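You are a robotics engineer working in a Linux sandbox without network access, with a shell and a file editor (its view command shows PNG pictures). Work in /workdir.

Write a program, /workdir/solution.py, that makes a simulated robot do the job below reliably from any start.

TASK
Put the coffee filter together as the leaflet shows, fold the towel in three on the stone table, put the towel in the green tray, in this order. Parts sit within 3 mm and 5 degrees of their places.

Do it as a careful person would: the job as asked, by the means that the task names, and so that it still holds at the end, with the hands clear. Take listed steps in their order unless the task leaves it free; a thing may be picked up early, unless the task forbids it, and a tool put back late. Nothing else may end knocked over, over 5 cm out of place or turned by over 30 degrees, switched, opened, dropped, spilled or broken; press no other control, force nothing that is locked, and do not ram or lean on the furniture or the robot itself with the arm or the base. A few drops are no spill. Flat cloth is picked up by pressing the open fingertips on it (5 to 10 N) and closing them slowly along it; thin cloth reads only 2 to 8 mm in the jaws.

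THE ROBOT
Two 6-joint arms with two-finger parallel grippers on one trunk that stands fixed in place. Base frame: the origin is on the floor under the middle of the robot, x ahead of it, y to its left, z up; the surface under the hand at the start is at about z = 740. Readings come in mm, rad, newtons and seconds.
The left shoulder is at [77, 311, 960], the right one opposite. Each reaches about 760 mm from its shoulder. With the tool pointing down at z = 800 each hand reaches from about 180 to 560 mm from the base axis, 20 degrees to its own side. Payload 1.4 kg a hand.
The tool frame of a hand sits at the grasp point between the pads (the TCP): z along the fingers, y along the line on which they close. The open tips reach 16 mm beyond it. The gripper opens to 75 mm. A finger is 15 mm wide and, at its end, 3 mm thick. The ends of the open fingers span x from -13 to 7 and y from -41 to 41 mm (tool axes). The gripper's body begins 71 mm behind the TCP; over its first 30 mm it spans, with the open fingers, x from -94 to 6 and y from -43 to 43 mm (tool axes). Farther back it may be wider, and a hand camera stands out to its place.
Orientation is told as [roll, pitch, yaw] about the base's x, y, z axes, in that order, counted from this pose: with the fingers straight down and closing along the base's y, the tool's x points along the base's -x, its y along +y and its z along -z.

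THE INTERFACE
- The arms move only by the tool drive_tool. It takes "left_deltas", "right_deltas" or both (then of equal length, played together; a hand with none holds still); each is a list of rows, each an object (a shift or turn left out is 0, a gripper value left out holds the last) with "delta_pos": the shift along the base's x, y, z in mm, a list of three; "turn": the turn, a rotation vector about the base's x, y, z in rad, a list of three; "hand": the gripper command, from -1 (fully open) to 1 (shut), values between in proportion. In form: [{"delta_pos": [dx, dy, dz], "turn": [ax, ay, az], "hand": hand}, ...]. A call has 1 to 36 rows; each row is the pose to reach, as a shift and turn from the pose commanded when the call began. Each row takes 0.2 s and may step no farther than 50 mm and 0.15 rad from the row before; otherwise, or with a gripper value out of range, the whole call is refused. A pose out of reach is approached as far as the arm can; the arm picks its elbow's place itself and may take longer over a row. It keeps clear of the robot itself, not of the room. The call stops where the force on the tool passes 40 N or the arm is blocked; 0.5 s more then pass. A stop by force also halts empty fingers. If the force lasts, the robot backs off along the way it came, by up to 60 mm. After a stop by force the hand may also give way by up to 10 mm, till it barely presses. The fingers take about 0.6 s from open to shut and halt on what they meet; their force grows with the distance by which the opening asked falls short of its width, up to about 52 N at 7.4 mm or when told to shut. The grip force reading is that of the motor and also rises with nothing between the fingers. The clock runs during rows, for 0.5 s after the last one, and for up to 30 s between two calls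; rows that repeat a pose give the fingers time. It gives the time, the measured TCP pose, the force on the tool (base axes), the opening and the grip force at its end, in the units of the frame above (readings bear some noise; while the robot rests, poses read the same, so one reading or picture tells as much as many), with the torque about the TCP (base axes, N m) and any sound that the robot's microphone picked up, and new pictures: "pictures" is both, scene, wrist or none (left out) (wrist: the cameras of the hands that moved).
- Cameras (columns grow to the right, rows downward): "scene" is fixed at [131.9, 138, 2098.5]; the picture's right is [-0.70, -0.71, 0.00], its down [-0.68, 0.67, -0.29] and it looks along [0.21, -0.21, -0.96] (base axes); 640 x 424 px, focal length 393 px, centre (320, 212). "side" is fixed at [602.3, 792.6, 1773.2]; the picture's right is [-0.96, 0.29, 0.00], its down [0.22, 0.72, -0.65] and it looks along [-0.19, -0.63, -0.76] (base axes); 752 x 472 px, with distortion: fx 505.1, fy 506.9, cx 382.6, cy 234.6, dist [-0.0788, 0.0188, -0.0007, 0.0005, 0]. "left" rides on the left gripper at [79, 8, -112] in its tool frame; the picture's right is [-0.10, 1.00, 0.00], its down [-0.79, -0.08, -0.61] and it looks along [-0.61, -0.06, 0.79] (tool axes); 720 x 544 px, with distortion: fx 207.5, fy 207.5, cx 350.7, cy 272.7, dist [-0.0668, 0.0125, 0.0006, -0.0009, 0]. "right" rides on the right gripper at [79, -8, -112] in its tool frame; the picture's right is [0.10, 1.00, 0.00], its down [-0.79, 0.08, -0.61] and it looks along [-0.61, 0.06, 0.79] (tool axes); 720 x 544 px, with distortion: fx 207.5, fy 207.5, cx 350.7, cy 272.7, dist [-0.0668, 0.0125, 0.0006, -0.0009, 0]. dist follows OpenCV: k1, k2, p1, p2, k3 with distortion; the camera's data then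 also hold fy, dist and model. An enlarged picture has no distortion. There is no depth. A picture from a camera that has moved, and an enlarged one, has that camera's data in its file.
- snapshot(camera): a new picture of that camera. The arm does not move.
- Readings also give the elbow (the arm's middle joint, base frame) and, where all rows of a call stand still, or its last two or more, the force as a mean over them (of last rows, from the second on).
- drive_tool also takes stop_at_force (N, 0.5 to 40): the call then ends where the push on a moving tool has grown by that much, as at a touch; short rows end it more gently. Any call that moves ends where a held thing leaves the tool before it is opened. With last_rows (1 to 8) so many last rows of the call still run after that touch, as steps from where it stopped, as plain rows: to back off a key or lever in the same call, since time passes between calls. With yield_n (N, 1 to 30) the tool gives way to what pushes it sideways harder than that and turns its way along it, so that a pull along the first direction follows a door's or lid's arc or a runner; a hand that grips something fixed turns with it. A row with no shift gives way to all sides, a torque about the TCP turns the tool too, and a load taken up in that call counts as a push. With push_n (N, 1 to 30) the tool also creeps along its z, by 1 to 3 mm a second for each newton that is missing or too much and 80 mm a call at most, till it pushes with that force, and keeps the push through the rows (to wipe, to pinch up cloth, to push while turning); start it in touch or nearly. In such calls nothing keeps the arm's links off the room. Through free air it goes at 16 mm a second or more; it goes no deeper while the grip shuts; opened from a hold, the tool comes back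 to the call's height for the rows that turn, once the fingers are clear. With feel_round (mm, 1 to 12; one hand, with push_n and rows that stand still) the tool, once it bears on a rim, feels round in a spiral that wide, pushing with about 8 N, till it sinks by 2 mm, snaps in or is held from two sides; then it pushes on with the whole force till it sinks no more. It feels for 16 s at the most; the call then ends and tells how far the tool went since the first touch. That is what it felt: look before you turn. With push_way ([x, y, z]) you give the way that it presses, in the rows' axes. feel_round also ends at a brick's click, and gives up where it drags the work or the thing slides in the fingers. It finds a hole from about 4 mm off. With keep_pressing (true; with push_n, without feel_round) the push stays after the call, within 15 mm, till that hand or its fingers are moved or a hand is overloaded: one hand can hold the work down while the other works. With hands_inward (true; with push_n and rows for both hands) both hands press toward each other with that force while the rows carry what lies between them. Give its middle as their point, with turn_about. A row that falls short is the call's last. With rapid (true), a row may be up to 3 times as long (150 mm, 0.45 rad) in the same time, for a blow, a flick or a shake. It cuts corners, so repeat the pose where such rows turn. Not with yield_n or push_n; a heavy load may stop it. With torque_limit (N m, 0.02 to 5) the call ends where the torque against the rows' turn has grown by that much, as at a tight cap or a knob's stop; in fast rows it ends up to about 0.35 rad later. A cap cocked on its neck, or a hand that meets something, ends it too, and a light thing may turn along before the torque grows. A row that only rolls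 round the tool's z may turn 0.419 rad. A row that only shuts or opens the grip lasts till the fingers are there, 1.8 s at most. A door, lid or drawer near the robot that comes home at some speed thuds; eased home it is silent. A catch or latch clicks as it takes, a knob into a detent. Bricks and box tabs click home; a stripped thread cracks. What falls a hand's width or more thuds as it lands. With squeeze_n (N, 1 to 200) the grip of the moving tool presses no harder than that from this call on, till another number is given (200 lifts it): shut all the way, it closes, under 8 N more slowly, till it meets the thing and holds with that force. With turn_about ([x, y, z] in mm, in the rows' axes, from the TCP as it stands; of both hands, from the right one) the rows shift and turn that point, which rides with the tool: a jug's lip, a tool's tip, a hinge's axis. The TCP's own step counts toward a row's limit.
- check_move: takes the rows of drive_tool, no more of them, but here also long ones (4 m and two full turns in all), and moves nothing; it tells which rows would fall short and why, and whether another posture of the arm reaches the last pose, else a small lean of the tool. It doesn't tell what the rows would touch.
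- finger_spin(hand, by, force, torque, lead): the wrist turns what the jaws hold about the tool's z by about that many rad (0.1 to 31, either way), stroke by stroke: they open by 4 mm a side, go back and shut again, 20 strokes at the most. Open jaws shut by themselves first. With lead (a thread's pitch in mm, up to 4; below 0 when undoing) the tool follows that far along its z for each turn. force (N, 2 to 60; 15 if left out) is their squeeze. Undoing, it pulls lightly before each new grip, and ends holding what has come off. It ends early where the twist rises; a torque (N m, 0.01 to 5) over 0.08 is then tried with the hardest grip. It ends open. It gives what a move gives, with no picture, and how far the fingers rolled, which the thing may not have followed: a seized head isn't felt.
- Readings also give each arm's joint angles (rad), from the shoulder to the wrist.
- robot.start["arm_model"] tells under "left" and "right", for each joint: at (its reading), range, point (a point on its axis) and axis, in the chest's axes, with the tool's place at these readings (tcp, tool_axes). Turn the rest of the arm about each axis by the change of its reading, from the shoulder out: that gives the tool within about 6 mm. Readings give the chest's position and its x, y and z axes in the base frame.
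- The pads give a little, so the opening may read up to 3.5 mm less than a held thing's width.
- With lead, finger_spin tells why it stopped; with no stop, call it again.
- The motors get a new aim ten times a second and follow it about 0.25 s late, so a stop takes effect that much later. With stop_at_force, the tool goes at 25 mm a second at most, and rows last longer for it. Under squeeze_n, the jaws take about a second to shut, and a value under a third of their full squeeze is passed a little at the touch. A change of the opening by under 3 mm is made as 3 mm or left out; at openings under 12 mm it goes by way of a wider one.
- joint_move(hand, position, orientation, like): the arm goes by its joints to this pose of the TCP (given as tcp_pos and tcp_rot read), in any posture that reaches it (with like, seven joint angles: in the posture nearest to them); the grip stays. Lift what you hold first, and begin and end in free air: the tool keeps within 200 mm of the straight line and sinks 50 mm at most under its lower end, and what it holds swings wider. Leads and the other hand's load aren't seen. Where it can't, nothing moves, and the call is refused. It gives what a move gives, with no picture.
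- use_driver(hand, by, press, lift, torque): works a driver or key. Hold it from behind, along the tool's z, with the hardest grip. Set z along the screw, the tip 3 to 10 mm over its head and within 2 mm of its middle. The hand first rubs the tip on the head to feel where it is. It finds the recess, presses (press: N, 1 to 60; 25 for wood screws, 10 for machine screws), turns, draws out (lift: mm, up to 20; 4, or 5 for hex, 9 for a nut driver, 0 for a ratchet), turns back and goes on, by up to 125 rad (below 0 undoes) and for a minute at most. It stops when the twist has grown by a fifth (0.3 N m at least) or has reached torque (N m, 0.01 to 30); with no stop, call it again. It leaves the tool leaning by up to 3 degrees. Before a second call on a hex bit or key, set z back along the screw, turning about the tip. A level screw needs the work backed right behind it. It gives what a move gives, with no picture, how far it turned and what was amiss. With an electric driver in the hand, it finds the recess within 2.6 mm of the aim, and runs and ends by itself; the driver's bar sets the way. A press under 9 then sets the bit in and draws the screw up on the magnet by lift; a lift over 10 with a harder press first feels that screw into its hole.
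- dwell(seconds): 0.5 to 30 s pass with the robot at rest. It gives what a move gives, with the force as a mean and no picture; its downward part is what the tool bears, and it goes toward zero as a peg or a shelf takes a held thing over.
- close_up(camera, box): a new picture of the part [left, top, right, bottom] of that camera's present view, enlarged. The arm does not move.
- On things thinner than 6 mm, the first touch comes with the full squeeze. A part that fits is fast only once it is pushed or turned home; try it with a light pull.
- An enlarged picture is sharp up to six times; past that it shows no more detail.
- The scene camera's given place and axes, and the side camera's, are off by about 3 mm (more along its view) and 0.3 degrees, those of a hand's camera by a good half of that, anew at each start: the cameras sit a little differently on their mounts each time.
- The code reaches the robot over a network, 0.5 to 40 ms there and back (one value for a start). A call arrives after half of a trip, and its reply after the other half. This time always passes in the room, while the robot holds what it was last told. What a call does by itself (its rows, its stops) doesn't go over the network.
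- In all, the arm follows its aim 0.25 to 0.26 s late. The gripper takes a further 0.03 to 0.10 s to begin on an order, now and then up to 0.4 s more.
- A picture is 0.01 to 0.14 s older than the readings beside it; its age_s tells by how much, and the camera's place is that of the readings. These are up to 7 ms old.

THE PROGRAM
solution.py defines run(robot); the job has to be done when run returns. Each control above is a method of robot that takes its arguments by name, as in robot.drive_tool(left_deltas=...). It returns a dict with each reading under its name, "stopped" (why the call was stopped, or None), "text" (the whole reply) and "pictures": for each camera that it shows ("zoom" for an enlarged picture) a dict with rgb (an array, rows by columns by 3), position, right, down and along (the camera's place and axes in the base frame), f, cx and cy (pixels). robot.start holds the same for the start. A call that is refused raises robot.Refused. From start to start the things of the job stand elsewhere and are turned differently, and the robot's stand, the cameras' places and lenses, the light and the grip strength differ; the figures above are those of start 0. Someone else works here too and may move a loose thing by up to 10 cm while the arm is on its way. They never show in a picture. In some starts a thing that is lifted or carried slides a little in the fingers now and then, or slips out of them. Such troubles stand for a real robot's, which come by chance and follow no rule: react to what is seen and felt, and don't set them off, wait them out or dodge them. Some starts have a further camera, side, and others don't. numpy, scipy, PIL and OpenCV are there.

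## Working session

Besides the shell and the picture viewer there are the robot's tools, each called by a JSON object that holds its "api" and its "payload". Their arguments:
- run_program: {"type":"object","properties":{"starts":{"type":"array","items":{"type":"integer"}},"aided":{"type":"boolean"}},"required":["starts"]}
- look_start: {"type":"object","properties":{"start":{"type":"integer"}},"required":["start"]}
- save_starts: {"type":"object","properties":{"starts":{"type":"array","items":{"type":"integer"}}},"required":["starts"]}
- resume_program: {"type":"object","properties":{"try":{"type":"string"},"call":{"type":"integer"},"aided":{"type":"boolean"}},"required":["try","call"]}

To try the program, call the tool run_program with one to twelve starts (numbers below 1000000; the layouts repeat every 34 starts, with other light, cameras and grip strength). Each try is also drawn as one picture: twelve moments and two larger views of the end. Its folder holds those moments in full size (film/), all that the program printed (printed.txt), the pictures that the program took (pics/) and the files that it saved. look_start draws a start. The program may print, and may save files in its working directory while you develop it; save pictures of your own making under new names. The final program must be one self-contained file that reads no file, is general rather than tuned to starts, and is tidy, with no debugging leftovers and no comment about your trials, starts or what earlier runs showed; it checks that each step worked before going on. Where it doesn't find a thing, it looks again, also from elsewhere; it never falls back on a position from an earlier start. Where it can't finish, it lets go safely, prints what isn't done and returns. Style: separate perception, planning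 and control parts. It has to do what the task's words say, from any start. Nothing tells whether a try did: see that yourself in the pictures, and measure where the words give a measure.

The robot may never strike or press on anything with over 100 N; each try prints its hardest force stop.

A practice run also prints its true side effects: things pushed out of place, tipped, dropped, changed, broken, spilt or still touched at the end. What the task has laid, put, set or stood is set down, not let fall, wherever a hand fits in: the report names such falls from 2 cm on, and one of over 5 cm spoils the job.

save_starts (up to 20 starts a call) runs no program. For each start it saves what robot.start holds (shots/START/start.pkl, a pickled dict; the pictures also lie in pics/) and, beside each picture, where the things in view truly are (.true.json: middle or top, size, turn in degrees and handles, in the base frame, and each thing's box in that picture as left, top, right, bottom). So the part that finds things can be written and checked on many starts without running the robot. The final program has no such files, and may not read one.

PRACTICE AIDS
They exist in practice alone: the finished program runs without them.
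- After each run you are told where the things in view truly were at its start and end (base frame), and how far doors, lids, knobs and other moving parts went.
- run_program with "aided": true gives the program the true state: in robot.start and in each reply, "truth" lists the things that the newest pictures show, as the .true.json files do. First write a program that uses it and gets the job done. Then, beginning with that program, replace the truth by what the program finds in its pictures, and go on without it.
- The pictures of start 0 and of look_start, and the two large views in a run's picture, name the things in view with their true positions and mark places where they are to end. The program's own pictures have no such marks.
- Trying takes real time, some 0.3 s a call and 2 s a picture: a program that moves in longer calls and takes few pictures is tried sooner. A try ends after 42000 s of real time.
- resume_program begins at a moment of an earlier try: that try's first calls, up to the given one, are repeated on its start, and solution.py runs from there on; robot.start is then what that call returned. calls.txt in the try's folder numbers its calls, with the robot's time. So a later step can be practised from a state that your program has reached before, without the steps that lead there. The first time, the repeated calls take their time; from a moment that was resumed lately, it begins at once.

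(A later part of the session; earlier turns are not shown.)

View /workdir/dev/m.png

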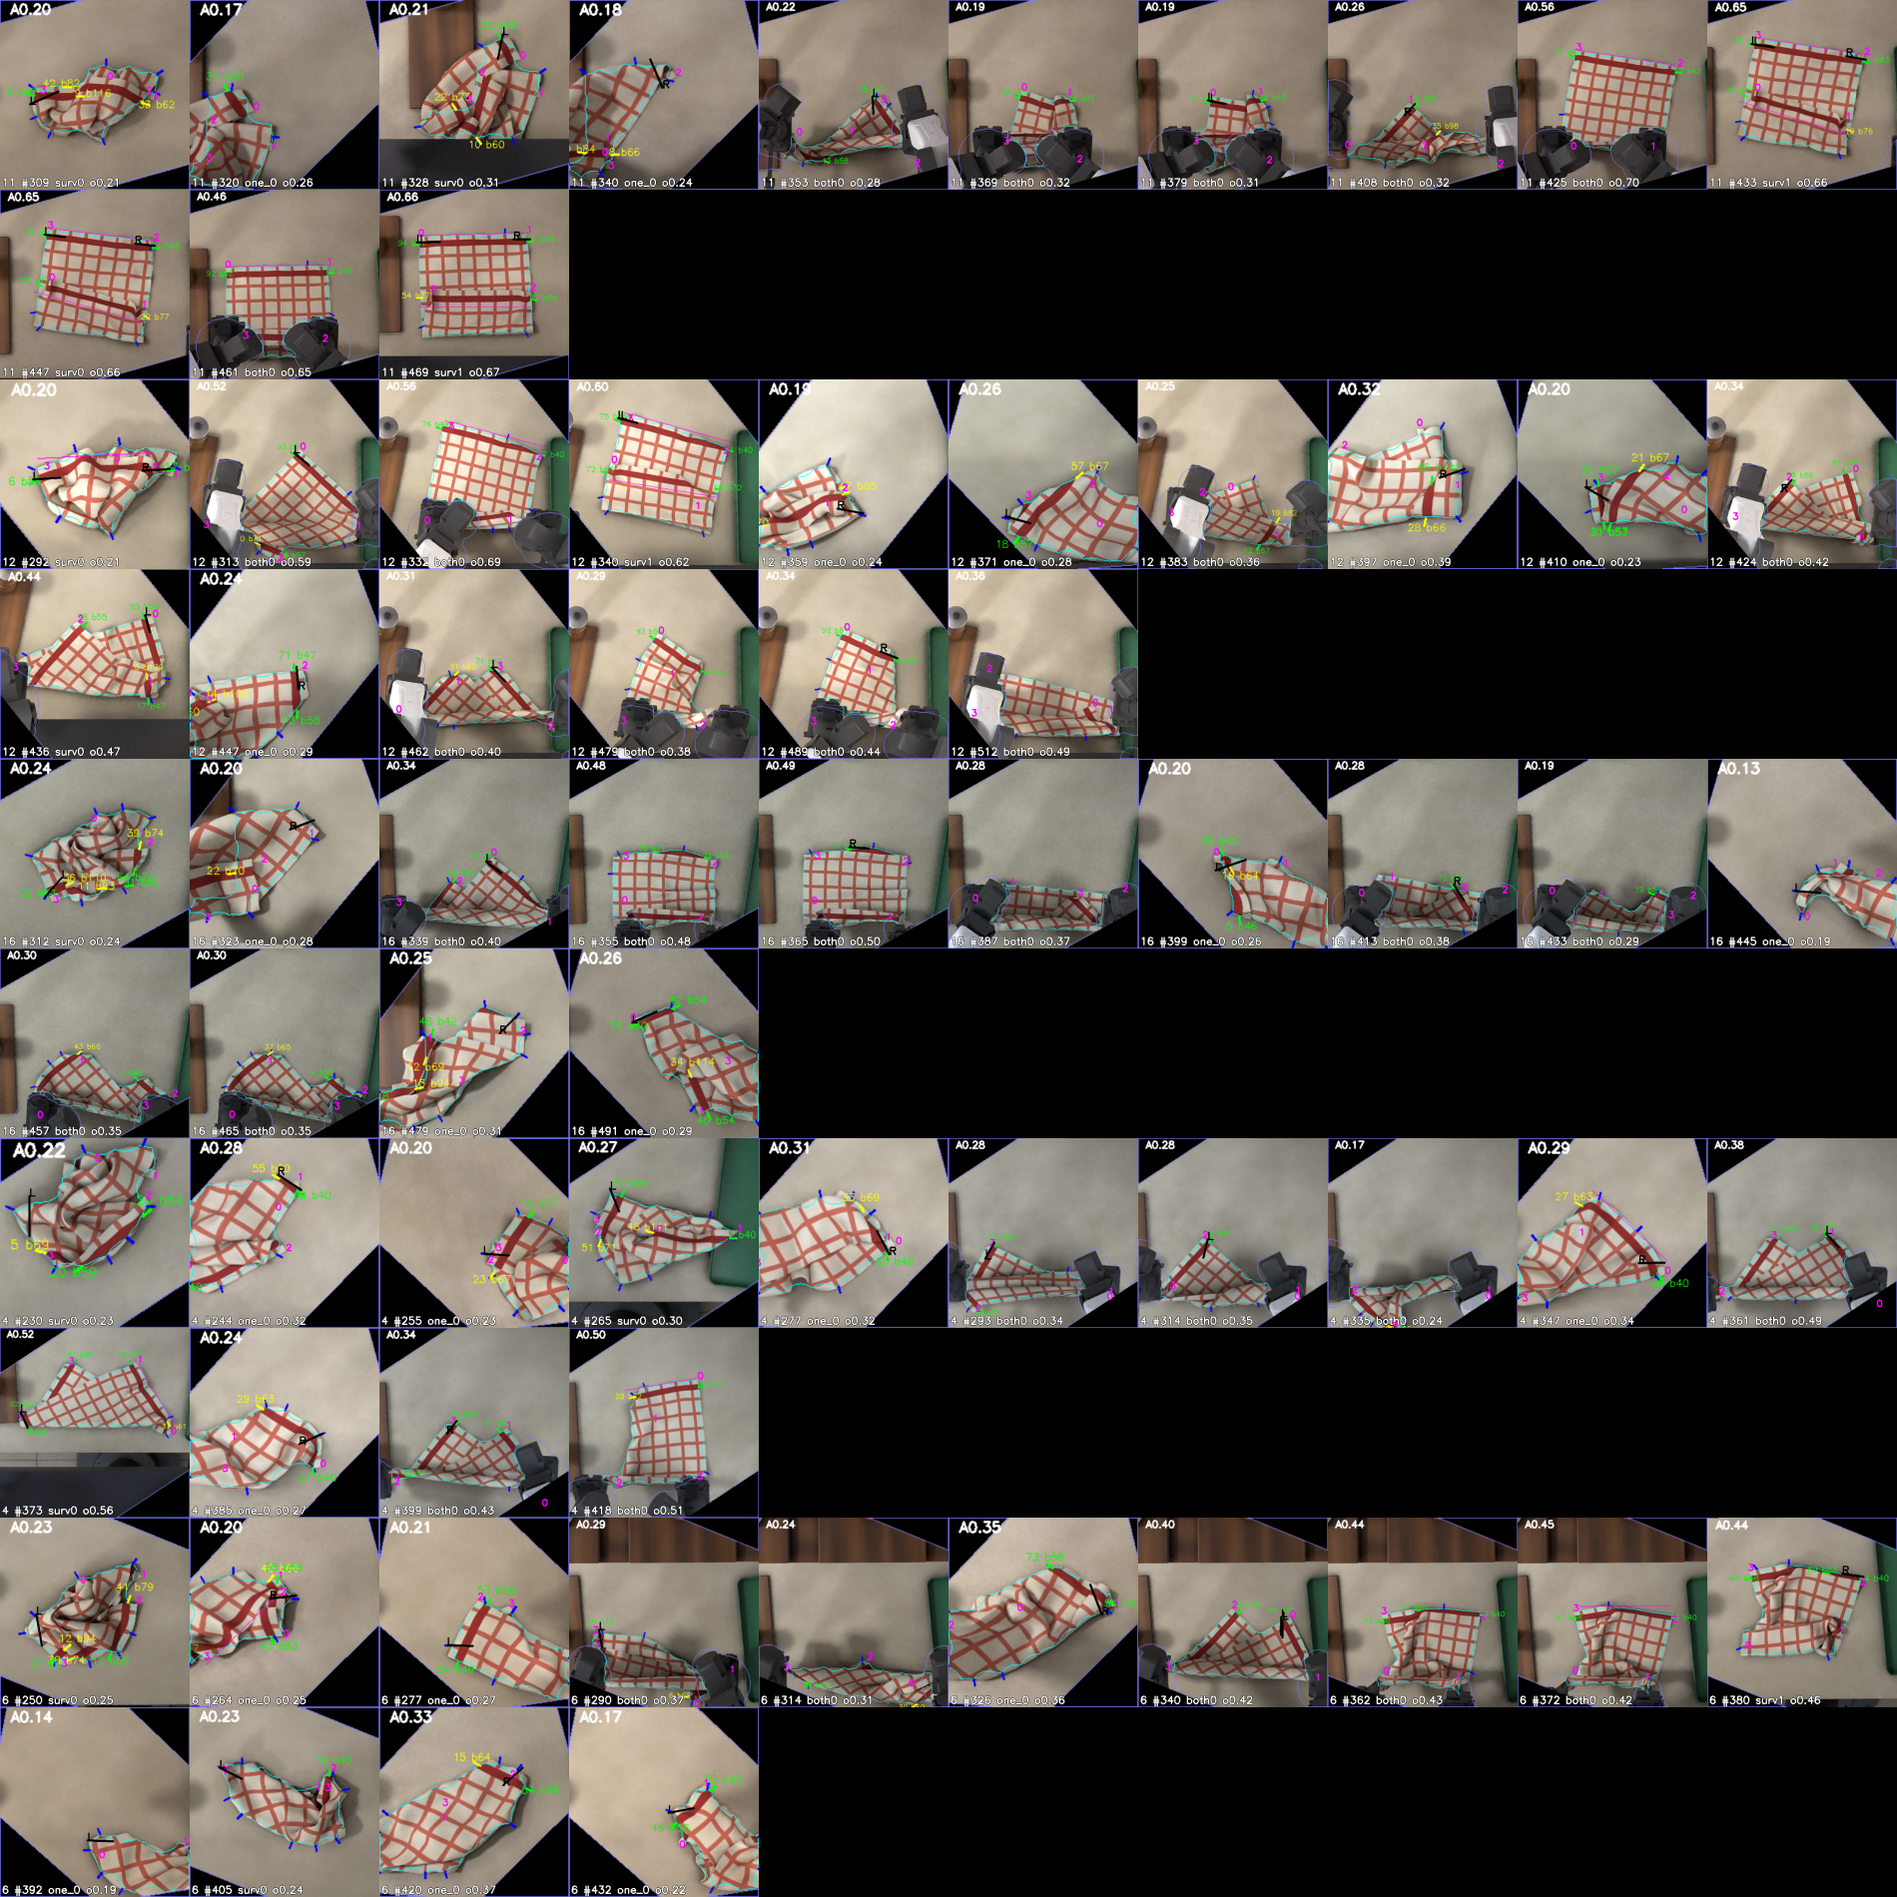

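```bash
cd /workdir; wc -l src/*.py; cat src/m_towel_job.py
```

```text
    23 src/a_head.py
   278 src/b_geometry.py
   162 src/d_room.py
   105 src/dd_parts.py
   192 src/e_towel.py
   122 src/f_plan.py
   123 src/fa_plan_filter.py
   242 src/fb_plan_towel.py
   282 src/g_control.py
    90 src/h_job.py
    82 src/k_cloth.py
   347 src/l_filter_job.py
   217 src/m_towel_job.py
  2265 total


# ======================================================================== the job: the towel

class TowelJob:
    """Open the towel, fold it in three and lay it in the tray.

    The towel is opened by going from hold to hold. Hung from one hand, its lowest point is a corner;
    laid from two corners, it shows the others; laid from the corners of a short edge, it lies flat.
    """

    def __init__(self, bench):
        self.bench, self.rig = bench, bench.rig
        self.hands = ClothHands(bench)
        self.planner = TowelPlanner(bench.room, self.rig)
        self.folds, self.older, self.lays = 0, None, 0
        self.span = NARROW

    def run(self):
        troubles = []
        for _ in range(45):
            held = self.hands.holding()
            try:
                if (self.from_table, self.from_one_hand, self.from_both_hands)[len(held)]():
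                    return
            except Failure as trouble:
                troubles.append(trouble)
                if len(troubles) > 8:
                    raise
                self.put_down()
        raise Failure("the towel does not come to lie right")

    # ---- looking

    def cloth_in(self, camera, view, middle, half):
        room, arms = self.bench.room, [arm for side, arm in self.rig.arms.items() if side != camera]
        return Cloth(view, middle, half, self.bench.table_colours[camera],
                     lambda xy: (room.table.distance(xy) > 40) | (room.board.distance(xy) < 4),
                     lambda xy: behind_arms(arms, view.position, xy))

    def look(self, camera, middle, half):
        """The cloth round a place, in an enlarged picture."""
        ring = at(middle + half * heading(np.arange(16) * np.pi / 8), TABLE_Z)
        return self.cloth_in(camera, self.rig.close_up(camera, ring), middle, half)

    def survey(self):
        """The whole towel, wherever it lies, with the hands out of the way."""
        self.bench.park()
        view = self.rig.picture("scene")
        if self.bench.find_again(view):
            self.planner = TowelPlanner(self.bench.room, self.rig)
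        cloth = self.cloth_in("scene", view, self.bench.table.middle, 520.0)
        if not cloth.tips:
            raise Failure("the towel is not to be seen")
        middle, radius = cv2.minEnclosingCircle(cloth.points.astype(np.float32))
        return self.look("scene", np.array(middle), radius + 65)

    # ---- handling

    def go(self, choices, step=40.0, **options):
        """Follow the first of these ways that is clear."""
        self.hands.carry(self.planner.first_fit(choices, step), step, **options)

    def take(self, pinches):
        """Pinch, trying a hand that misses once more; lets go of all if one stays empty."""
        held = self.hands.pinch(pinches)
        missed = {side: pinch.deeper() for side, pinch in pinches.items() if side not in held}
        if missed:
            self.hands.let_go(missed)
            held += self.hands.pinch(missed)
        for side, pinch in pinches.items():
            self.older = OTHER[side]
            if side not in held:
                self.planner.missed.append(pinch.edge.point)
        if len(held) < len(pinches):
            self.hands.let_go(pinches)
        self.span, self.lays = NARROW, 0
        return len(held) == len(pinches)

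    def both_hold(self):
        return len(self.hands.holding()) == 2

    def put_down(self):
        """Lower what the hands still hold to the table and let go."""
        sides = self.hands.holding()
        if sides:
            middle = np.mean([self.hands.tip(side)[:2] for side in sides], axis=0)
            ways = ({side: [self.hands.stance(side) * [1, 1, 0, 1, 1]
                            + stance(share * (self.planner.lane.point(-130, 0) - middle), TABLE_Z + height, 0)]
                     for side in sides} for height in (25, 70, 140) for share in (1.0, 0.6, 0.3, 0.0))
            way = next((way for way in ways if self.planner.fits(way, 40.0)), None)
            if way:
                self.hands.carry(way)
            self.hands.let_go(sides)

    def stretch(self):
        """Lift the towel with both hands and draw it taut; tells whether both still hold it."""
        planner, hands = self.planner, self.hands
        z = TABLE_Z + hang_depth(self.span) + 25
        tilt = 0.7 if self.span < SHORT_SPAN else 0.1
        self.go(planner.gathers({side: hands.stance(side) for side in SIDES}, z, max(self.span - 20, NARROW)),
                best_tilt=tilt)
        along, aside = planner.lane.local(hands.tip("left") / 2 + hands.tip("right") / 2)
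        for span in np.arange(self.span, 460, 24):
            way = planner.abreast([(along, aside, z, span)])
            if not self.both_hold() or not planner.fits(way):
                break
            hands.carry(way, best_tilt=tilt)
            if hands.tension() > 3.2:
                break
        self.span = max(hands.span() - 10, NARROW)
        return self.both_hold()

    def lay(self):
        spans = np.arange(self.span, NARROW - 1, -50)[:3]
        self.go(itertools.chain(*map(self.planner.lays, spans)), best_tilt=0.7 if self.span < SHORT_SPAN else 0.1)
        self.lays += 1
        return self.both_hold()

    # ---- the next step, by how the towel is held

    def from_table(self):
        """Go on with the towel as it lies; tells whether the job is done."""
        planner, cloth = self.planner, self.survey()
        folds, self.folds = self.folds, 0
        hem = self.planner.far_hem(cloth)
        pinches = hem and planner.hem_pinches(hem)
        if folds == 2 and cloth.is_folded():
            if self.bench.slab("tray").distance(cloth.points).max() < 0:
                return True
            self.into_tray(cloth)
        elif pinches and folds == 1 and cloth.has_first_fold(hem):
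            self.second_fold(hem, pinches)
        elif pinches:
            self.take(pinches)
        else:
            self.take(dict([planner.first_pinch(cloth)]))
        return False

    def from_one_hand(self):
        """Let the towel hang, lay its lower end out and take that with the other hand."""
        planner, hands = self.planner, self.hands
        side, = hands.holding()
        other = OTHER[side]
        self.bench.park([other])
        first, last = planner.tail_line(side)
        hands.carry({side: [hands.raised(side, TABLE_Z + 160)] + planner.through(side, [(first, CORNER_HANG_Z)])[side]})
        if not hands.holding([side]):
            return
        self.rig.stand({other: [0.0]})
        view = self.rig.close_up(other, around(hands.tip(side) - [0, 0, 300], 190))
        length = float(np.clip(hang_length(view, hands.tip(side), self.bench.table_colours[other]) - 20, 200, 430))
        keep = length > 340
        hands.carry(planner.through(side, [(first, TABLE_Z + length + 25),
                                           (first + 0.3 * (last - first), TABLE_Z + length - 35),
                                           (last, TABLE_Z + max(length - 235, 30))] + [(last, TABLE_Z + 30)] * (not keep)))
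        if not keep:
            hands.let_go([side])
            self.bench.park([side])
        spot = first + 0.25 * (last - first)
        self.go(planner.lookouts(other, spot), 45.0, openings={other: FULL_OPENING}, best_tilt=0.35)
        cloth = self.look(other, spot, 180.0)
        pinch = cloth.tips and planner.pinch_at(other, cloth.tip(unit(first - last)), hands.stance(side) if keep else None)
        if pinch:
            self.take({other: pinch})
            self.span = length - 60 if keep else NARROW
        elif keep:
            self.bench.park([other])
            hands.carry(planner.through(side, [(last, TABLE_Z + 30)]))
            hands.let_go([side])

    def from_both_hands(self):
        """Lay the towel out. Fold it if its far edge shows; otherwise take a better corner."""
        if not (self.stretch() and self.lay()):
            return
        cloth = self.look("scene", self.planner.lane.point(-90, 0), 260.0)
        hem = self.planner.far_hem(cloth)
        if hem and self.span < SHORT_SPAN:
            self.first_fold(hem)
        elif self.span > SHORT_SPAN or self.lays > 1:
            choice = self.planner.next_pinch(cloth, {side: self.hands.stance(side) for side in SIDES}, self.older)
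            self.hands.let_go([choice[0] if choice else self.older])
            if choice:
                self.take(dict([choice]))

    def fold(self, hem, places, lags):
        """Carry the hands straight across the towel through places (along, z) and lay their corners down."""
        frame, hands = hem.frame, self.hands
        hands.carry({side: [stance(frame.point(along - lags[side], frame.local(hands.tip(side))[1]), z, frame.angle)
                            for along, z in places] for side in SIDES}, 25.0, best_tilt=0.3)
        done = self.both_hold()
        hands.let_go(SIDES)
        return done

    def first_fold(self, hem):
        """Turn the third that hangs from the hands back over the middle one."""
        alongs = {side: hem.frame.local(self.hands.tip(side))[0] for side in SIDES}
        end = -THIRD - Pinch.INSET - 12
        places = (NEAR + 35, TABLE_Z + 85), (end - 35, TABLE_Z + 42), (end, TABLE_Z + 12)
        self.folds = int(self.fold(hem, places, {side: along - min(alongs.values()) for side, along in alongs.items()}))

    def second_fold(self, hem, pinches):
        """Turn the far third toward the robot over the other two."""
        self.folds = 1
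        if self.take(pinches):
            end = NEAR + Pinch.INSET + 15
            places = ((-Pinch.INSET - 18, TABLE_Z + 38), (-THIRD / 2 - 12, TABLE_Z + 78), (-THIRD, TABLE_Z + 96),
                      (-1.45 * THIRD, TABLE_Z + 80), (end + 20, TABLE_Z + 45), (end, TABLE_Z + 15))
            self.folds = 2 * self.fold(hem, places, dict.fromkeys(SIDES, 0.0))

    def into_tray(self, cloth):
        """Take the folded towel by one end and draw it down into the tray."""
        self.folds = 2
        side, pinch, way = self.planner.tray_way(cloth.box())
        if self.take({side: pinch}):
            self.hands.carry({side: way}, 25.0)
            self.hands.let_go([side], pinch.width)
```

```bash
cd /workdir; cat src/fb_plan_towel.py
```

```text
# ======================================================================== planning: the towel

THIRD = TOWEL_LENGTH / 3
CORNER_HANG_Z, HEM_HANG_Z = TABLE_Z + 470, TABLE_Z + TOWEL_LENGTH + 5
NEAR, NARROW, SHORT_SPAN = -2 * THIRD, 195.0, TOWEL_WIDTH + 25
OTHER = {"left": "right", "right": "left"}


def hang_depth(span):
    """How far the towel hangs from two corners held this far apart."""
    return min(TOWEL_LENGTH, TOWEL_LENGTH * TOWEL_WIDTH / (span + 45))


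class Pinch:
    """A pinch at the towel's outline.

    The inner finger lands on the cloth and stays there; the outer one lands beside the cloth, a little
    lower, and sweeps the edge up against it. A narrow tip is taken between both fingers.
    """

    GAP, BITE, ROLL, INSET, SWEEP = 8.0, 42.0, 0.06, 16.0, 1.0

    def __init__(self, edge, yaw):
        self.edge, self.yaw = edge, yaw
        jaws = left_of(heading(yaw))
        if abs(edge.outward @ jaws) < 0.6:
            self.width, self.roll, self.sweep, self.xy = 62.0, 0.0, np.zeros(2), edge.point - 28 * edge.outward
        else:
            outer = np.sign(edge.outward @ jaws)
            self.width, self.roll = self.GAP + self.BITE, -self.ROLL * outer
            self.sweep = -outer * jaws * self.width / 2 * self.SWEEP * edge.flat
            self.xy = edge.point - outer * jaws * (self.BITE - self.GAP) / 2
            if edge.flat:
                self.xy = self.xy - edge.body * (STRIPE_INSET - self.INSET)

    def shifted(self, way):
        other = copy.copy(self)
        other.xy = self.xy + way
        return other

    def deeper(self):
        """The pinch for another try, farther into the cloth."""
        return self.shifted(-self.sweep / 2 * 0 - (8 if self.edge.flat else 12) * self.edge.outward)

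    def at(self, z):
        return stance(self.xy, z, self.yaw, self.roll)

    def way(self):
        return [self.at(z) for z in (TRAVEL_Z, TABLE_Z + 45, TABLE_Z + 10)]


class TowelPlanner:
    """Chooses where to take the towel, and its ways over the lane between the tray and the board."""

    def __init__(self, room, rig):
        self.room, self.rig, self.arms = room, rig, rig.arms
        self.missed = []
        self.lane = self.find_lane()

    def fits(self, ways, step=np.inf):
        route = Route(self.room, self.arms, ways, step)
        return route.lack <= 0 and (step == np.inf or route.arm_gap > 100 or self.rig.is_clear(route.paths()))

    def abreast(self, places, lane=None):
        """Ways of both hands side by side through places (along, aside, z, span)."""
        lane = lane or self.lane
        return {side: [stance(lane.point(along, aside + arm.sign * span / 2), z, lane.angle)
                       for along, aside, z, span in places] for side, arm in self.arms.items()}

    def through(self, side, places):
        """A way of one hand through places (xy, z), facing away from its shoulder."""
        return {side: [stance(xy, z, self.arms[side].kinematics.bearing(xy)) for xy, z in places]}

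    def first_fit(self, choices, step=np.inf):
        ways = next((ways for ways in choices if self.fits(ways, step)), None)
        if ways is None:
            raise Failure("the hands have no room to lay the towel")
        return ways

    def find_lane(self):
        """The roomiest strip for the towel; its middle is where the far edge is to lie."""
        table, lanes = self.room.table, []
        along = np.arange(-2 * THIRD - 20, 21, 20.0)
        for far, aside, turn in itertools.product(range(45, 130, 20), range(-150, 151, 10), (0, -0.08, 0.08)):
            lane = Rect(table.point(far, aside), table.angle + turn, 0, 0)
            points = lane.point(along, 0 * along)
            lane.width = 2 * min(self.room.tray.distance(points).min(), self.room.board.distance(points).min())
            if lane.width > TOWEL_WIDTH + 20:
                lanes.append((min(lane.width, 400) - 0.25 * abs(lane.middle[1]) - 200 * abs(turn) - 0.3 * abs(far - 85),
                              lane))
        span = TOWEL_WIDTH - 2 * Pinch.BITE
        places = (45, 0, HEM_HANG_Z, span), (10, 0, TABLE_Z, span + 40), (-2 * THIRD, 0, TABLE_Z, span)
        return next((lane for _, lane in sorted(lanes, key=by_worth, reverse=True)[:150]
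                     if self.fits(self.abreast(places, lane))), None)

    def pinches(self, side, edge, exact=False):
        """The pinches that this hand can make at an edge, the best first."""
        arm, found = self.arms[side], []
        bearing = arm.kinematics.bearing(edge.point)
        slants = {0: 0.0} if exact or edge.flat else {0: 0.0, 0.5: 0.5, -0.5: 0.5}
        if edge.flat and not exact:
            slants[0.5 * np.sign(edge.outward @ left_of(edge.body))] = 0.4
        if edge.breadth < 36 and not edge.flat:
            slants = {np.pi / 2: 0.0, np.pi / 2 + 0.4: 0.3, np.pi / 2 - 0.4: 0.3, 0: 0.6}
        for slant, flip in itertools.product(slants, (0, np.pi)):
            pinch = Pinch(edge, bearing + wrap(angle_of(edge.outward) - np.pi / 2 + slant + flip - bearing))
            fingers = pinch.xy + np.outer([-1, 1], left_of(heading(pinch.yaw))) * (pinch.width / 2 + 5)
            if abs(pinch.yaw - bearing) < 2.0 and self.room.floor_space(fingers).min() > 5:
                route = Route(self.room, self.arms, {side: [pinch.at(TABLE_Z)]}, np.inf)
                if route.lack <= 0:
                    tilt = route.tilts[side][-1]
                    skid = 22 * max(tilt - 0.15, 0) * heading(pinch.yaw)
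                    found.append((tilt + slants[slant] + 0.2 * abs(pinch.yaw - bearing), pinch.shifted(-skid)))
        return [pinch for _, pinch in sorted(found, key=by_worth)]

    def pinch_at(self, side, edge, other=None):
        """The best pinch at an edge, or None. With the other hand's stance, one from which both can lift."""
        for pinch in self.pinches(side, edge):
            if self.fits({side: pinch.way()}, 60.0) and (other is None or any(
                    map(self.fits, self.gathers({side: pinch.at(TABLE_Z), OTHER[side]: other}, HEM_HANG_Z, 215)))):
                return pinch
        return None

    def first_pinch(self, cloth):
        """The hand and the pinch most likely to take the towel by one corner alone."""
        def worth(choice):
            side, edge = choice
            striped = any(norm(corner.point - edge.point) < 40 for corner in cloth.corners)
            far = norm(edge.point - self.arms[side].kinematics.base)
            return (edge.flat + 0.4 * striped - edge.breadth / 40 + norm(edge.point - cloth.middle) / 150
                    - max(far - 520, 0) / 200 + 0.2 * (side == "left")
                    - sum(norm(edge.point - point) < 30 for point in self.missed))

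        for side, edge in sorted(itertools.product(SIDES, cloth.tips), key=worth, reverse=True):
            pinch = self.pinch_at(side, edge)
            if pinch:
                return side, pinch
        raise Failure("no hand can take the towel where it lies")

    def far_hem(self, cloth):
        """A short edge that shows whole and lies away from the robot, or None."""
        return next((hem for hem in cloth.hems if hem.frame.along @ self.lane.along > 0.8 and hem.overhang < 40), None)

    def hem_pinches(self, hem):
        """Untwisted pinches at both corners of a hem that lies away from the robot, or None."""
        pinches = {side: next((pinch for pinch in self.pinches(side, edge, True)
                               if abs(wrap(pinch.yaw - hem.frame.angle)) < 0.1), None)
                   for side, edge in hem.corners.items()}
        if all(pinches.values()) and self.fits({side: pinches[side].way() for side in SIDES}, 60.0):
            return pinches
        return None

    def gathers(self, stances, z, span):
        """Ways from these stances up and round till the hands stand abreast; they differ in when the hands turn."""
        left, right = (stances[side] for side in SIDES)
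        middle, apart = (left + right)[:2] / 2, (left - right)[:2]
        turn = wrap(self.lane.angle + np.pi / 2 - angle_of(apart))
        level = max(left[2], right[2], TABLE_Z + 170)
        shares = (0.0, 0.2, 0.4, 0.6, 0.8, 1.0)
        for aside, *timing in itertools.product((0, -40, 40), *[(1.0, 0.3, 3.0)] * 2):
            ways = {}
            for (side, start), power in zip(stances.items(), timing):
                ways[side] = [np.r_[start[:2], max(start[2], TABLE_Z + 70), start[3:]]]
                for u in shares:
                    half = heading(angle_of(apart) + u * turn) * (norm(apart) + u * u * (span - norm(apart))) / 2
                    xy = middle + u * (self.lane.point(-90, aside) - middle) + self.arms[side].sign * half
                    yaw = start[3] + u ** power * (self.lane.angle - start[3])
                    ways[side].append(stance(xy, level + u * (z - level), yaw, (1 - u) * start[4]))
            yield ways

    def lays(self, span):
        """Ways that lay the towel toward the robot from two holds this far apart, touching down at a slant."""
        depth = hang_depth(span)
        for near, low, aside, far in itertools.product((NEAR, NEAR + 30, NEAR + 60), (40, 100),
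                                                       (0, -30, 30, -60, -90, -120), (130, 90, 45, 0)):
            yield self.abreast([(far, aside, TABLE_Z + depth + 15, span),
                                (far - 120, aside, TABLE_Z + depth - 45, span),
                                (near, aside, TABLE_Z + max(depth - 270, low), span)])

    def lookouts(self, side, xy):
        """Places from which a free hand sees the table round a point."""
        arm = self.arms[side]
        for aside, back in ((40, 0), (80, 20), (120, 50), (160, 90), (200, 130)):
            spot = xy + arm.sign * aside * self.lane.across - back * heading(arm.kinematics.bearing(xy))
            yield self.through(side, [(spot, TRAVEL_Z)])

    def tail_line(self, side):
        """Where one hand can let the towel hang, and where to it then draws it, away from the other hand."""
        arm, lines = self.arms[side], []
        for along, aside, angle in itertools.product(range(-160, 1, 40), range(-120, 61, 30), (1.7, 2.0, 2.3, 2.6, 2.9)):
            first = self.lane.point(along, arm.sign * aside)
            last = first + 285 * heading(self.lane.angle + arm.sign * angle)
            points = np.linspace(first, last, 7)
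            space = min(self.room.floor_space(points[:6]).min(), self.room.post_space(points).min() - 40,
                        -self.room.table.distance(last) + 10)
            reach = max(norm(first - other.kinematics.base) for other in self.arms.values())
            lines.append((min(space, 110) - max(reach - 470, 0) - 20 * abs(angle - 2.3), first, last))
        for _, first, last in sorted(lines, key=by_worth, reverse=True)[:60]:
            if self.fits(self.through(side, [(first, CORNER_HANG_Z), (last, TABLE_Z + 250), (last, TABLE_Z + 30)])):
                return first, last
        raise Failure("there is no room to draw the towel out")

    def next_pinch(self, cloth, stances, older):
        """With the towel laid out from both hands: the hand that is to take a new corner and its pinch, or None.

        Best is the corner that shares a short edge with the one in the other hand.
        """
        def worth(choice):
            side, edge = choice
            way = stances[OTHER[side]][:2] - edge.point
            partners = unit(way) @ edge.outward < -0.85 and abs(norm(way) - TOWEL_WIDTH + 50) < 70
            return 3 * partners + edge.corner + 0.4 * (side == older) + norm(way) / 400

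        choices = [(side, edge) for side in SIDES for edge in cloth.corners
                   if min(norm(edge.point - hold[:2]) for hold in stances.values()) > 100]
        for side, edge in sorted(choices, key=worth, reverse=True):
            pinch = self.pinch_at(side, edge, stances[OTHER[side]])
            if pinch:
                return side, pinch
        return None

    def tray_way(self, packet):
        """A hand, its pinch at one end of the folded towel, and its way on to the towel's place in the tray."""
        tray = self.room.tray
        for side, end in sorted(itertools.product(SIDES, (1, -1)), key=lambda choice: norm(
                packet.point(100 * choice[1], 0) + tray.middle - 2 * self.arms[choice[0]].kinematics.base)):
            edge = Edge(packet.point(end * TOWEL_WIDTH / 2, 0), end * packet.along)
            for pinch, sense, lean in itertools.product(self.pinches(side, edge, True), (-1, 1), (0, 0.25, 0.5)):
                draw = sense * tray.along * np.sign(tray.along @ self.lane.along)
                yaw = pinch.yaw + wrap(angle_of(draw) - angle_of(edge.outward))
                roll = lean * np.sign(left_of(heading(yaw)) @ (tray.middle - self.arms[side].kinematics.base))
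                last, top = TOWEL_WIDTH / 2 - Pinch.BITE, TRAY_FLOOR_Z + TOWEL_WIDTH
                way = [stance(pinch.xy - 10 * edge.outward, TABLE_Z + 70, pinch.yaw),
                       stance(pinch.xy - 70 * edge.outward, top + 25, pinch.yaw)]
                way += [stance(tray.middle + s * draw, z, yaw, share * roll) for s, z, share in (
                    (-150, top + 25, sense < 0), (-150, top - 20, sense < 0), (-110, top - 55, sense < 0),
                    (last - 25, TRAY_FLOOR_Z + 45, 0), (last, TRAY_FLOOR_Z + 14, 0))]
                if self.fits({side: pinch.way() + way}, 60.0):
                    return side, pinch, way
        raise Failure("no hand can take the towel to the tray")
```

```bash
cd /workdir; cat src/k_cloth.py; cat src/e_towel.py
```

```text
# ======================================================================== control: cloth

class ClothHands:
    """Pinching and carrying cloth."""

    def __init__(self, bench):
        self.bench, self.rig, self.arms = bench, bench.rig, bench.rig.arms

    def tip(self, side):
        position, axes = self.arms[side].pose
        return position + axes @ FINGERTIP

    def stance(self, side):
        return stance(self.tip(side), self.tip(side)[2], yaw_of(self.arms[side].aim[1]))

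    def raised(self, side, z):
        """The hand's stance, at this height if that is higher."""
        here = self.stance(side)
        return np.r_[here[:2], max(here[2], z), here[3:]]

    def span(self):
        return norm(self.tip("left") - self.tip("right"))

    def tension(self):
        """The pull between the hands, as the swing joints feel it, which have the least friction."""
        swings = {side: left_of(heading(arm.kinematics.bearing(self.tip(side)))) for side, arm in self.arms.items()}
        shares = np.array([swings[side] @ unit(self.tip(OTHER[side]) - self.tip(side))[:2] for side in SIDES])
        return shares @ [swings[side] @ self.arms[side].force[:2] for side in SIDES] / (shares @ shares)

    def holding(self, sides=SIDES):
        return [side for side in sides if 0.6 < self.arms[side].opening < 28]

    def carry(self, ways, step=40.0, openings=None, best_tilt=0.1, **options):
        """Follow the ways, also after the cloth has slipped; tells whether the hands got to the ends."""
        route = Route(self.bench.room, self.arms, ways, step, best_tilt)
        if route.lack > Route.MARGIN:
            raise Failure("there is no clear way for the hands")
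        paths = route.paths(openings)
        for _ in range(4):
            if self.rig.play(paths, **options):
                return True
            if self.rig.stopped or not self.rig.cut_short:
                break
            gaps = sum(np.linalg.norm([p for p, _, _ in path] - self.arms[side].pose[0], axis=1)
                       for side, path in paths.items())
            paths = {side: path[int(gaps.argmin()):] for side, path in paths.items()}
        return False

    def press(self, widths, shifts, squeeze):
        """Press the fingertips down while the fingers go through these openings."""
        for _ in range(4):
            self.rig.stand(widths, shifts, push_n=7.0, push_way=[0, 0, -1], squeeze_n=squeeze)
            if not self.rig.cut_short:
                break
            widths, shifts = {side: [0.0, 0.0] for side in widths}, None

    def close(self, pinches):
        """Close the fingers slowly along the cloth, and harder where it has not yet folded up between them."""
        self.rig.settle({side: self.arms[side].aim for side in pinches}, 2.0, 1)
        shares = np.r_[0, 0, np.linspace(0, 1, 8)]
        self.press({side: pinch.width * (1 - shares) for side, pinch in pinches.items()},
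                   {side: np.outer(np.r_[shares[1:], 1], at(pinch.sweep, 0)) for side, pinch in pinches.items()}, 15.0)
        stiff = [side for side in pinches if self.arms[side].opening > 8]
        if stiff:
            self.press({side: [0.0] * 2 for side in stiff}, None, 32.0)

    def pinch(self, pinches):
        """Make the pinches; gives the hands that then hold cloth."""
        if not self.carry({side: pinch.way() for side, pinch in pinches.items()}, (45.0, 40.0, 14.0),
                          {side: pinch.width for side, pinch in pinches.items()}):
            self.rig.stand({side: [45.0] for side in pinches})
            return []
        self.close(pinches)
        return self.holding(pinches)

    def let_go(self, sides, width=45.0):
        """Open the fingers and draw them up."""
        self.rig.stand({side: [width] * 2 for side in sides})
        ways = {side: [self.raised(side, z) for z in (self.tip(side)[2] + 25, TRAVEL_Z)] for side in sides}
        self.rig.play(Route(self.bench.room, self.arms, ways, (15.0, 45.0)).paths())


# ======================================================================== perception: the towel

STRIPE_INSET = 21.5


def towel_pattern(a, b):
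    """The towel's redness a mm in from a long edge and b mm in from a short one."""
    lines = np.maximum(soft((4 - abs(wrap(a - 20, 40))) / 4), soft((4 - abs(wrap(b - 52, 40))) / 4) * (b > 30))
    stripe = soft((7.5 - abs(b - STRIPE_INSET)) / 4)
    return np.maximum(0.52 * lines, stripe) * soft(a / 4) * soft(b / 4)


def redness(view, points, table=None):
    """How red the picture is at a map of points 1.5 mm apart, with broad red faces such as wood left out."""
    colours = Colours(view, table, 1.0)
    red = sample((colours.red + 0.4 * colours.blue) * soft((colours.relative[..., 0] - 0.25) / 0.15),
                 view.pixels(points))
    wood = cv2.dilate(cv2.morphologyEx((red > 0.14).astype(np.uint8), cv2.MORPH_OPEN, disc(15)), disc(4))
    return np.where(wood, 0, red).astype(np.float32)


def towel_mask(red, hidden=False):
    """The patch of a redness map that the towel's lines cover; hidden parts may join its pieces."""
    lines = cv2.morphologyEx((red > 0.3).astype(np.uint8), cv2.MORPH_OPEN, np.ones((2, 2), np.uint8))
    closed = cv2.morphologyEx(np.pad(lines, 25), cv2.MORPH_CLOSE, disc(19))[25:-25, 25:-25] > 0
    pieces = [blob & closed for blob in blobs(closed | hidden)] + [closed & False]
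    return ndimage.binary_fill_holes(max(pieces, key=lambda piece: red[piece].sum()))


def hang_length(view, tip, table):
    """How far the towel hangs below the fingertips, in a picture from the side."""
    aside, drop = np.meshgrid(np.arange(-120, 121, 1.5), np.arange(0, 500, 1.5))
    points = at(tip[:2] + aside[..., None] * left_of(unit((tip - view.position)[:2])), tip[2] - drop)
    return float(drop[towel_mask(redness(view, points, table))].max(initial=0))


def steps_from(mask, cell):
    """For each cell of a mask, the length in cells of the way to it from one of them."""
    steps, reached = np.zeros(mask.shape), np.zeros(mask.shape, np.uint8)
    reached[cell] = 1
    kernels = [cv2.getStructuringElement(shape, (3, 3)) for shape in (cv2.MORPH_CROSS, cv2.MORPH_RECT)]
    for count in itertools.count(1):
        grown = cv2.dilate(reached, kernels[count % 2]) & mask
        if np.array_equal(grown, reached):
            return steps
        steps[grown > reached], reached = count, grown


class Edge:
    """A place on the towel's outline, with the way out of the cloth there.

    breadth tells how blunt the outline is. At the end of a stripe, corner tells how well the pattern fits
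    that of a flat corner, and body is the way from the short edge into the cloth.
    """

    def __init__(self, point, outward, breadth=55.0, corner=None, body=None):
        self.point, self.outward, self.breadth = np.array(point, float), unit(outward), breadth
        self.striped, self.corner, self.body = corner is not None, corner or 0.0, body

    @property
    def flat(self):
        return self.corner > 0.58


class Stripe:
    """A visible piece of a dark stripe: its middle line, and its ends where they lie on the outline."""

    def __init__(self, line, ends):
        self.ends, self.middle = ends, line.mean(axis=0)
        self.direction = np.linalg.svd(line - self.middle, full_matrices=False)[2][0]
        self.length = float(np.ptp(line @ self.direction))
        self.bend = float(np.percentile(abs((line - self.middle) @ left_of(self.direction)), 90))


class Hem:
    """A short edge that shows whole: a frame in its middle that points out of the cloth, and its corners."""

    def __init__(self, stripe, cloth):
        outward = left_of(stripe.direction) * np.sign(left_of(stripe.direction) @ (stripe.middle - cloth.middle))
        frame = Rect(stripe.middle + STRIPE_INSET * outward, angle_of(outward), 0, 0)
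        along, across = frame.local(cloth.points).T
        sides = np.r_[across[abs(along + 72) < 30], 0]
        self.frame = Rect(frame.point(0, (sides.max() + sides.min()) / 2), frame.angle, 0, np.ptp(sides))
        self.stripe, self.overhang = stripe, float(along.max())
        self.corners = {side: Edge(end.point, sign * frame.across, corner=end.corner, body=-outward) for side, sign, end
                        in zip(SIDES, (1, -1), sorted(stripe.ends, key=lambda end: -end.point @ frame.across))}


class Cloth:
    """The towel as a picture shows it, mapped onto the table.

    ignore and hidden tell for points on the table where the towel cannot lie, and where it cannot be seen.
    """

    def __init__(self, view, middle, half, table, ignore, hidden):
        self.grid = Grid(middle, half, 1.5)
        points = self.grid.points()
        self.red = redness(view, at(points, TABLE_Z + 2), table) * ~ignore(points)
        self.hidden = hidden(points) | ~view.sees(at(points, TABLE_Z), 3)
        self.mask = towel_mask(self.red, self.hidden)
        self.points, self.area = points[self.mask], self.mask.sum() * self.grid.step ** 2
        self.stripes, self.corners, self.tips, self.hems = [], [], [], []
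        if self.area > 3000:
            self.middle = self.points.mean(axis=0)
            self.stripes = [self.stripe_along(line) for line in self.dark_lines()]
            self.corners = [end for stripe in self.stripes for end in stripe.ends if end.flat or end.breadth < 60]
            self.hems = [Hem(stripe, self) for stripe in self.stripes
                         if len(stripe.ends) == 2 and stripe.length > 170 and stripe.bend < 16]
            self.tips = self.outline_tips()

    def has_first_fold(self, hem):
        return True

    def is_folded(self):
        return True

    def box(self):
        """The smallest rectangle round the towel."""
        middle, size, angle = cv2.minAreaRect(self.points.astype(np.float32))
        return Rect(middle, np.radians(angle) + np.pi / 2 * (size[1] > size[0]), max(size), min(size))

    def values(self, image, xy):
        xy = np.asarray(xy, float)
        return sample(image.astype(np.float32), self.grid.cells(xy.reshape(-1, xy.shape[-2], 2))).reshape(xy.shape[:-1])

    def dark_lines(self):
        """The middle line of each visible piece of the dark stripes."""
        dark = cv2.morphologyEx((self.mask & (self.red > 0.76)).astype(np.uint8), cv2.MORPH_OPEN, disc(1))
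        for piece in blobs(dark):
            window = ndimage.find_objects(piece.astype(int))[0]
            mask, xy = piece[window].astype(np.uint8), self.grid.points()[window]
            if mask.sum() * self.grid.step ** 2 < 220:
                break
            steps = steps_from(mask, tuple(np.argwhere(mask)[0]))
            steps = steps_from(mask, np.unravel_index(steps.argmax(), steps.shape)) // 4
            line = np.array([xy[(steps == k) & (mask > 0)].mean(axis=0) for k in range(int(steps.max()) + 1)])
            if len(line) >= 6:
                yield line[2:-2]
            else:
                middle = xy[mask > 0].mean(axis=0)
                yield middle + np.outer([-1, 1], np.linalg.svd(xy[mask > 0] - middle, full_matrices=False)[2][0])

    def stripe_along(self, line):
        points, ends = [line], []
        for path in (line, line[::-1]):
            outward = unit(path[0] - path[min(8, len(path) - 1)])
            ray = path[0] + np.outer(np.arange(120), outward)
            dark, rim = np.argmax(self.values(self.red, ray) < 0.55), np.argmin(self.values(self.mask, ray) > 0.5)
            points.append(ray[[dark]])
            if rim - dark < (75 if len(line) > 25 else 25) and not self.values(self.hidden, ray[:rim + 15]).any():
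                ends.append(self.corner_at(ray[dark if rim - dark < 8 else rim - 2], outward))
        return Stripe(np.concatenate(points), ends)

    def near(self, point):
        """The cloth round a point, and how broad it is there."""
        points = self.points[np.linalg.norm(self.points - point, axis=1) < 45]
        return points, len(points) * self.grid.step ** 2 / 45

    def corner_at(self, point, outward):
        """A stripe's end, with how well the pattern there fits that of a corner of the towel."""
        a, b = (v.ravel() for v in np.meshgrid(np.arange(3.0, 70, 2), np.r_[3:11:2, 33:66:2]))
        pattern = towel_pattern(a, b)
        pattern = unit(pattern - pattern.mean())
        poses = list(itertools.product((1, -1), np.arange(-0.2, 0.21, 0.05), (-4, -2, 0, 2, 4), (-2, 0, 2)))
        hand, turn, inward, aside = np.array(poses, float).T[..., None]
        out = heading(angle_of(outward) + turn)
        xy = point - out * (a + inward)[..., None] + left_of(out) * (hand * (b - STRIPE_INSET + aside))[..., None]
        red = np.minimum(self.values(self.red, xy), 0.6)
        red -= red.mean(axis=1, keepdims=True)
        scores = red @ pattern / (np.linalg.norm(red, axis=1) + 0.2)
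        best = scores.argmax()
        return Edge(point, outward, max(self.near(point)[1], 40), float(scores[best]), left_of(outward) * hand[best, 0])

    def tip(self, direction):
        """The place that stands out farthest this way: a flat corner if one lies there."""
        point = self.points[np.argmax(self.points @ direction)]
        corners = [edge for edge in self.corners if edge.flat and norm(edge.point - point) < 42]
        if corners:
            return max(corners, key=lambda edge: edge.corner)
        points, breadth = self.near(point)
        return Edge(point, point - points.mean(axis=0), breadth)

    def outline_tips(self):
        """The places that stand out farthest, all round, as far as they are in plain view."""
        tips = []
        for tip in map(self.tip, heading(np.arange(16) * np.pi / 8)):
            in_view = tip.flat or not self.values(self.hidden, tip.point + 15 * heading(np.arange(8) * np.pi / 4)).any()
            if in_view and all(norm(tip.point - other.point) > 35 for other in tips):
                tips.append(tip)
        return tips
```

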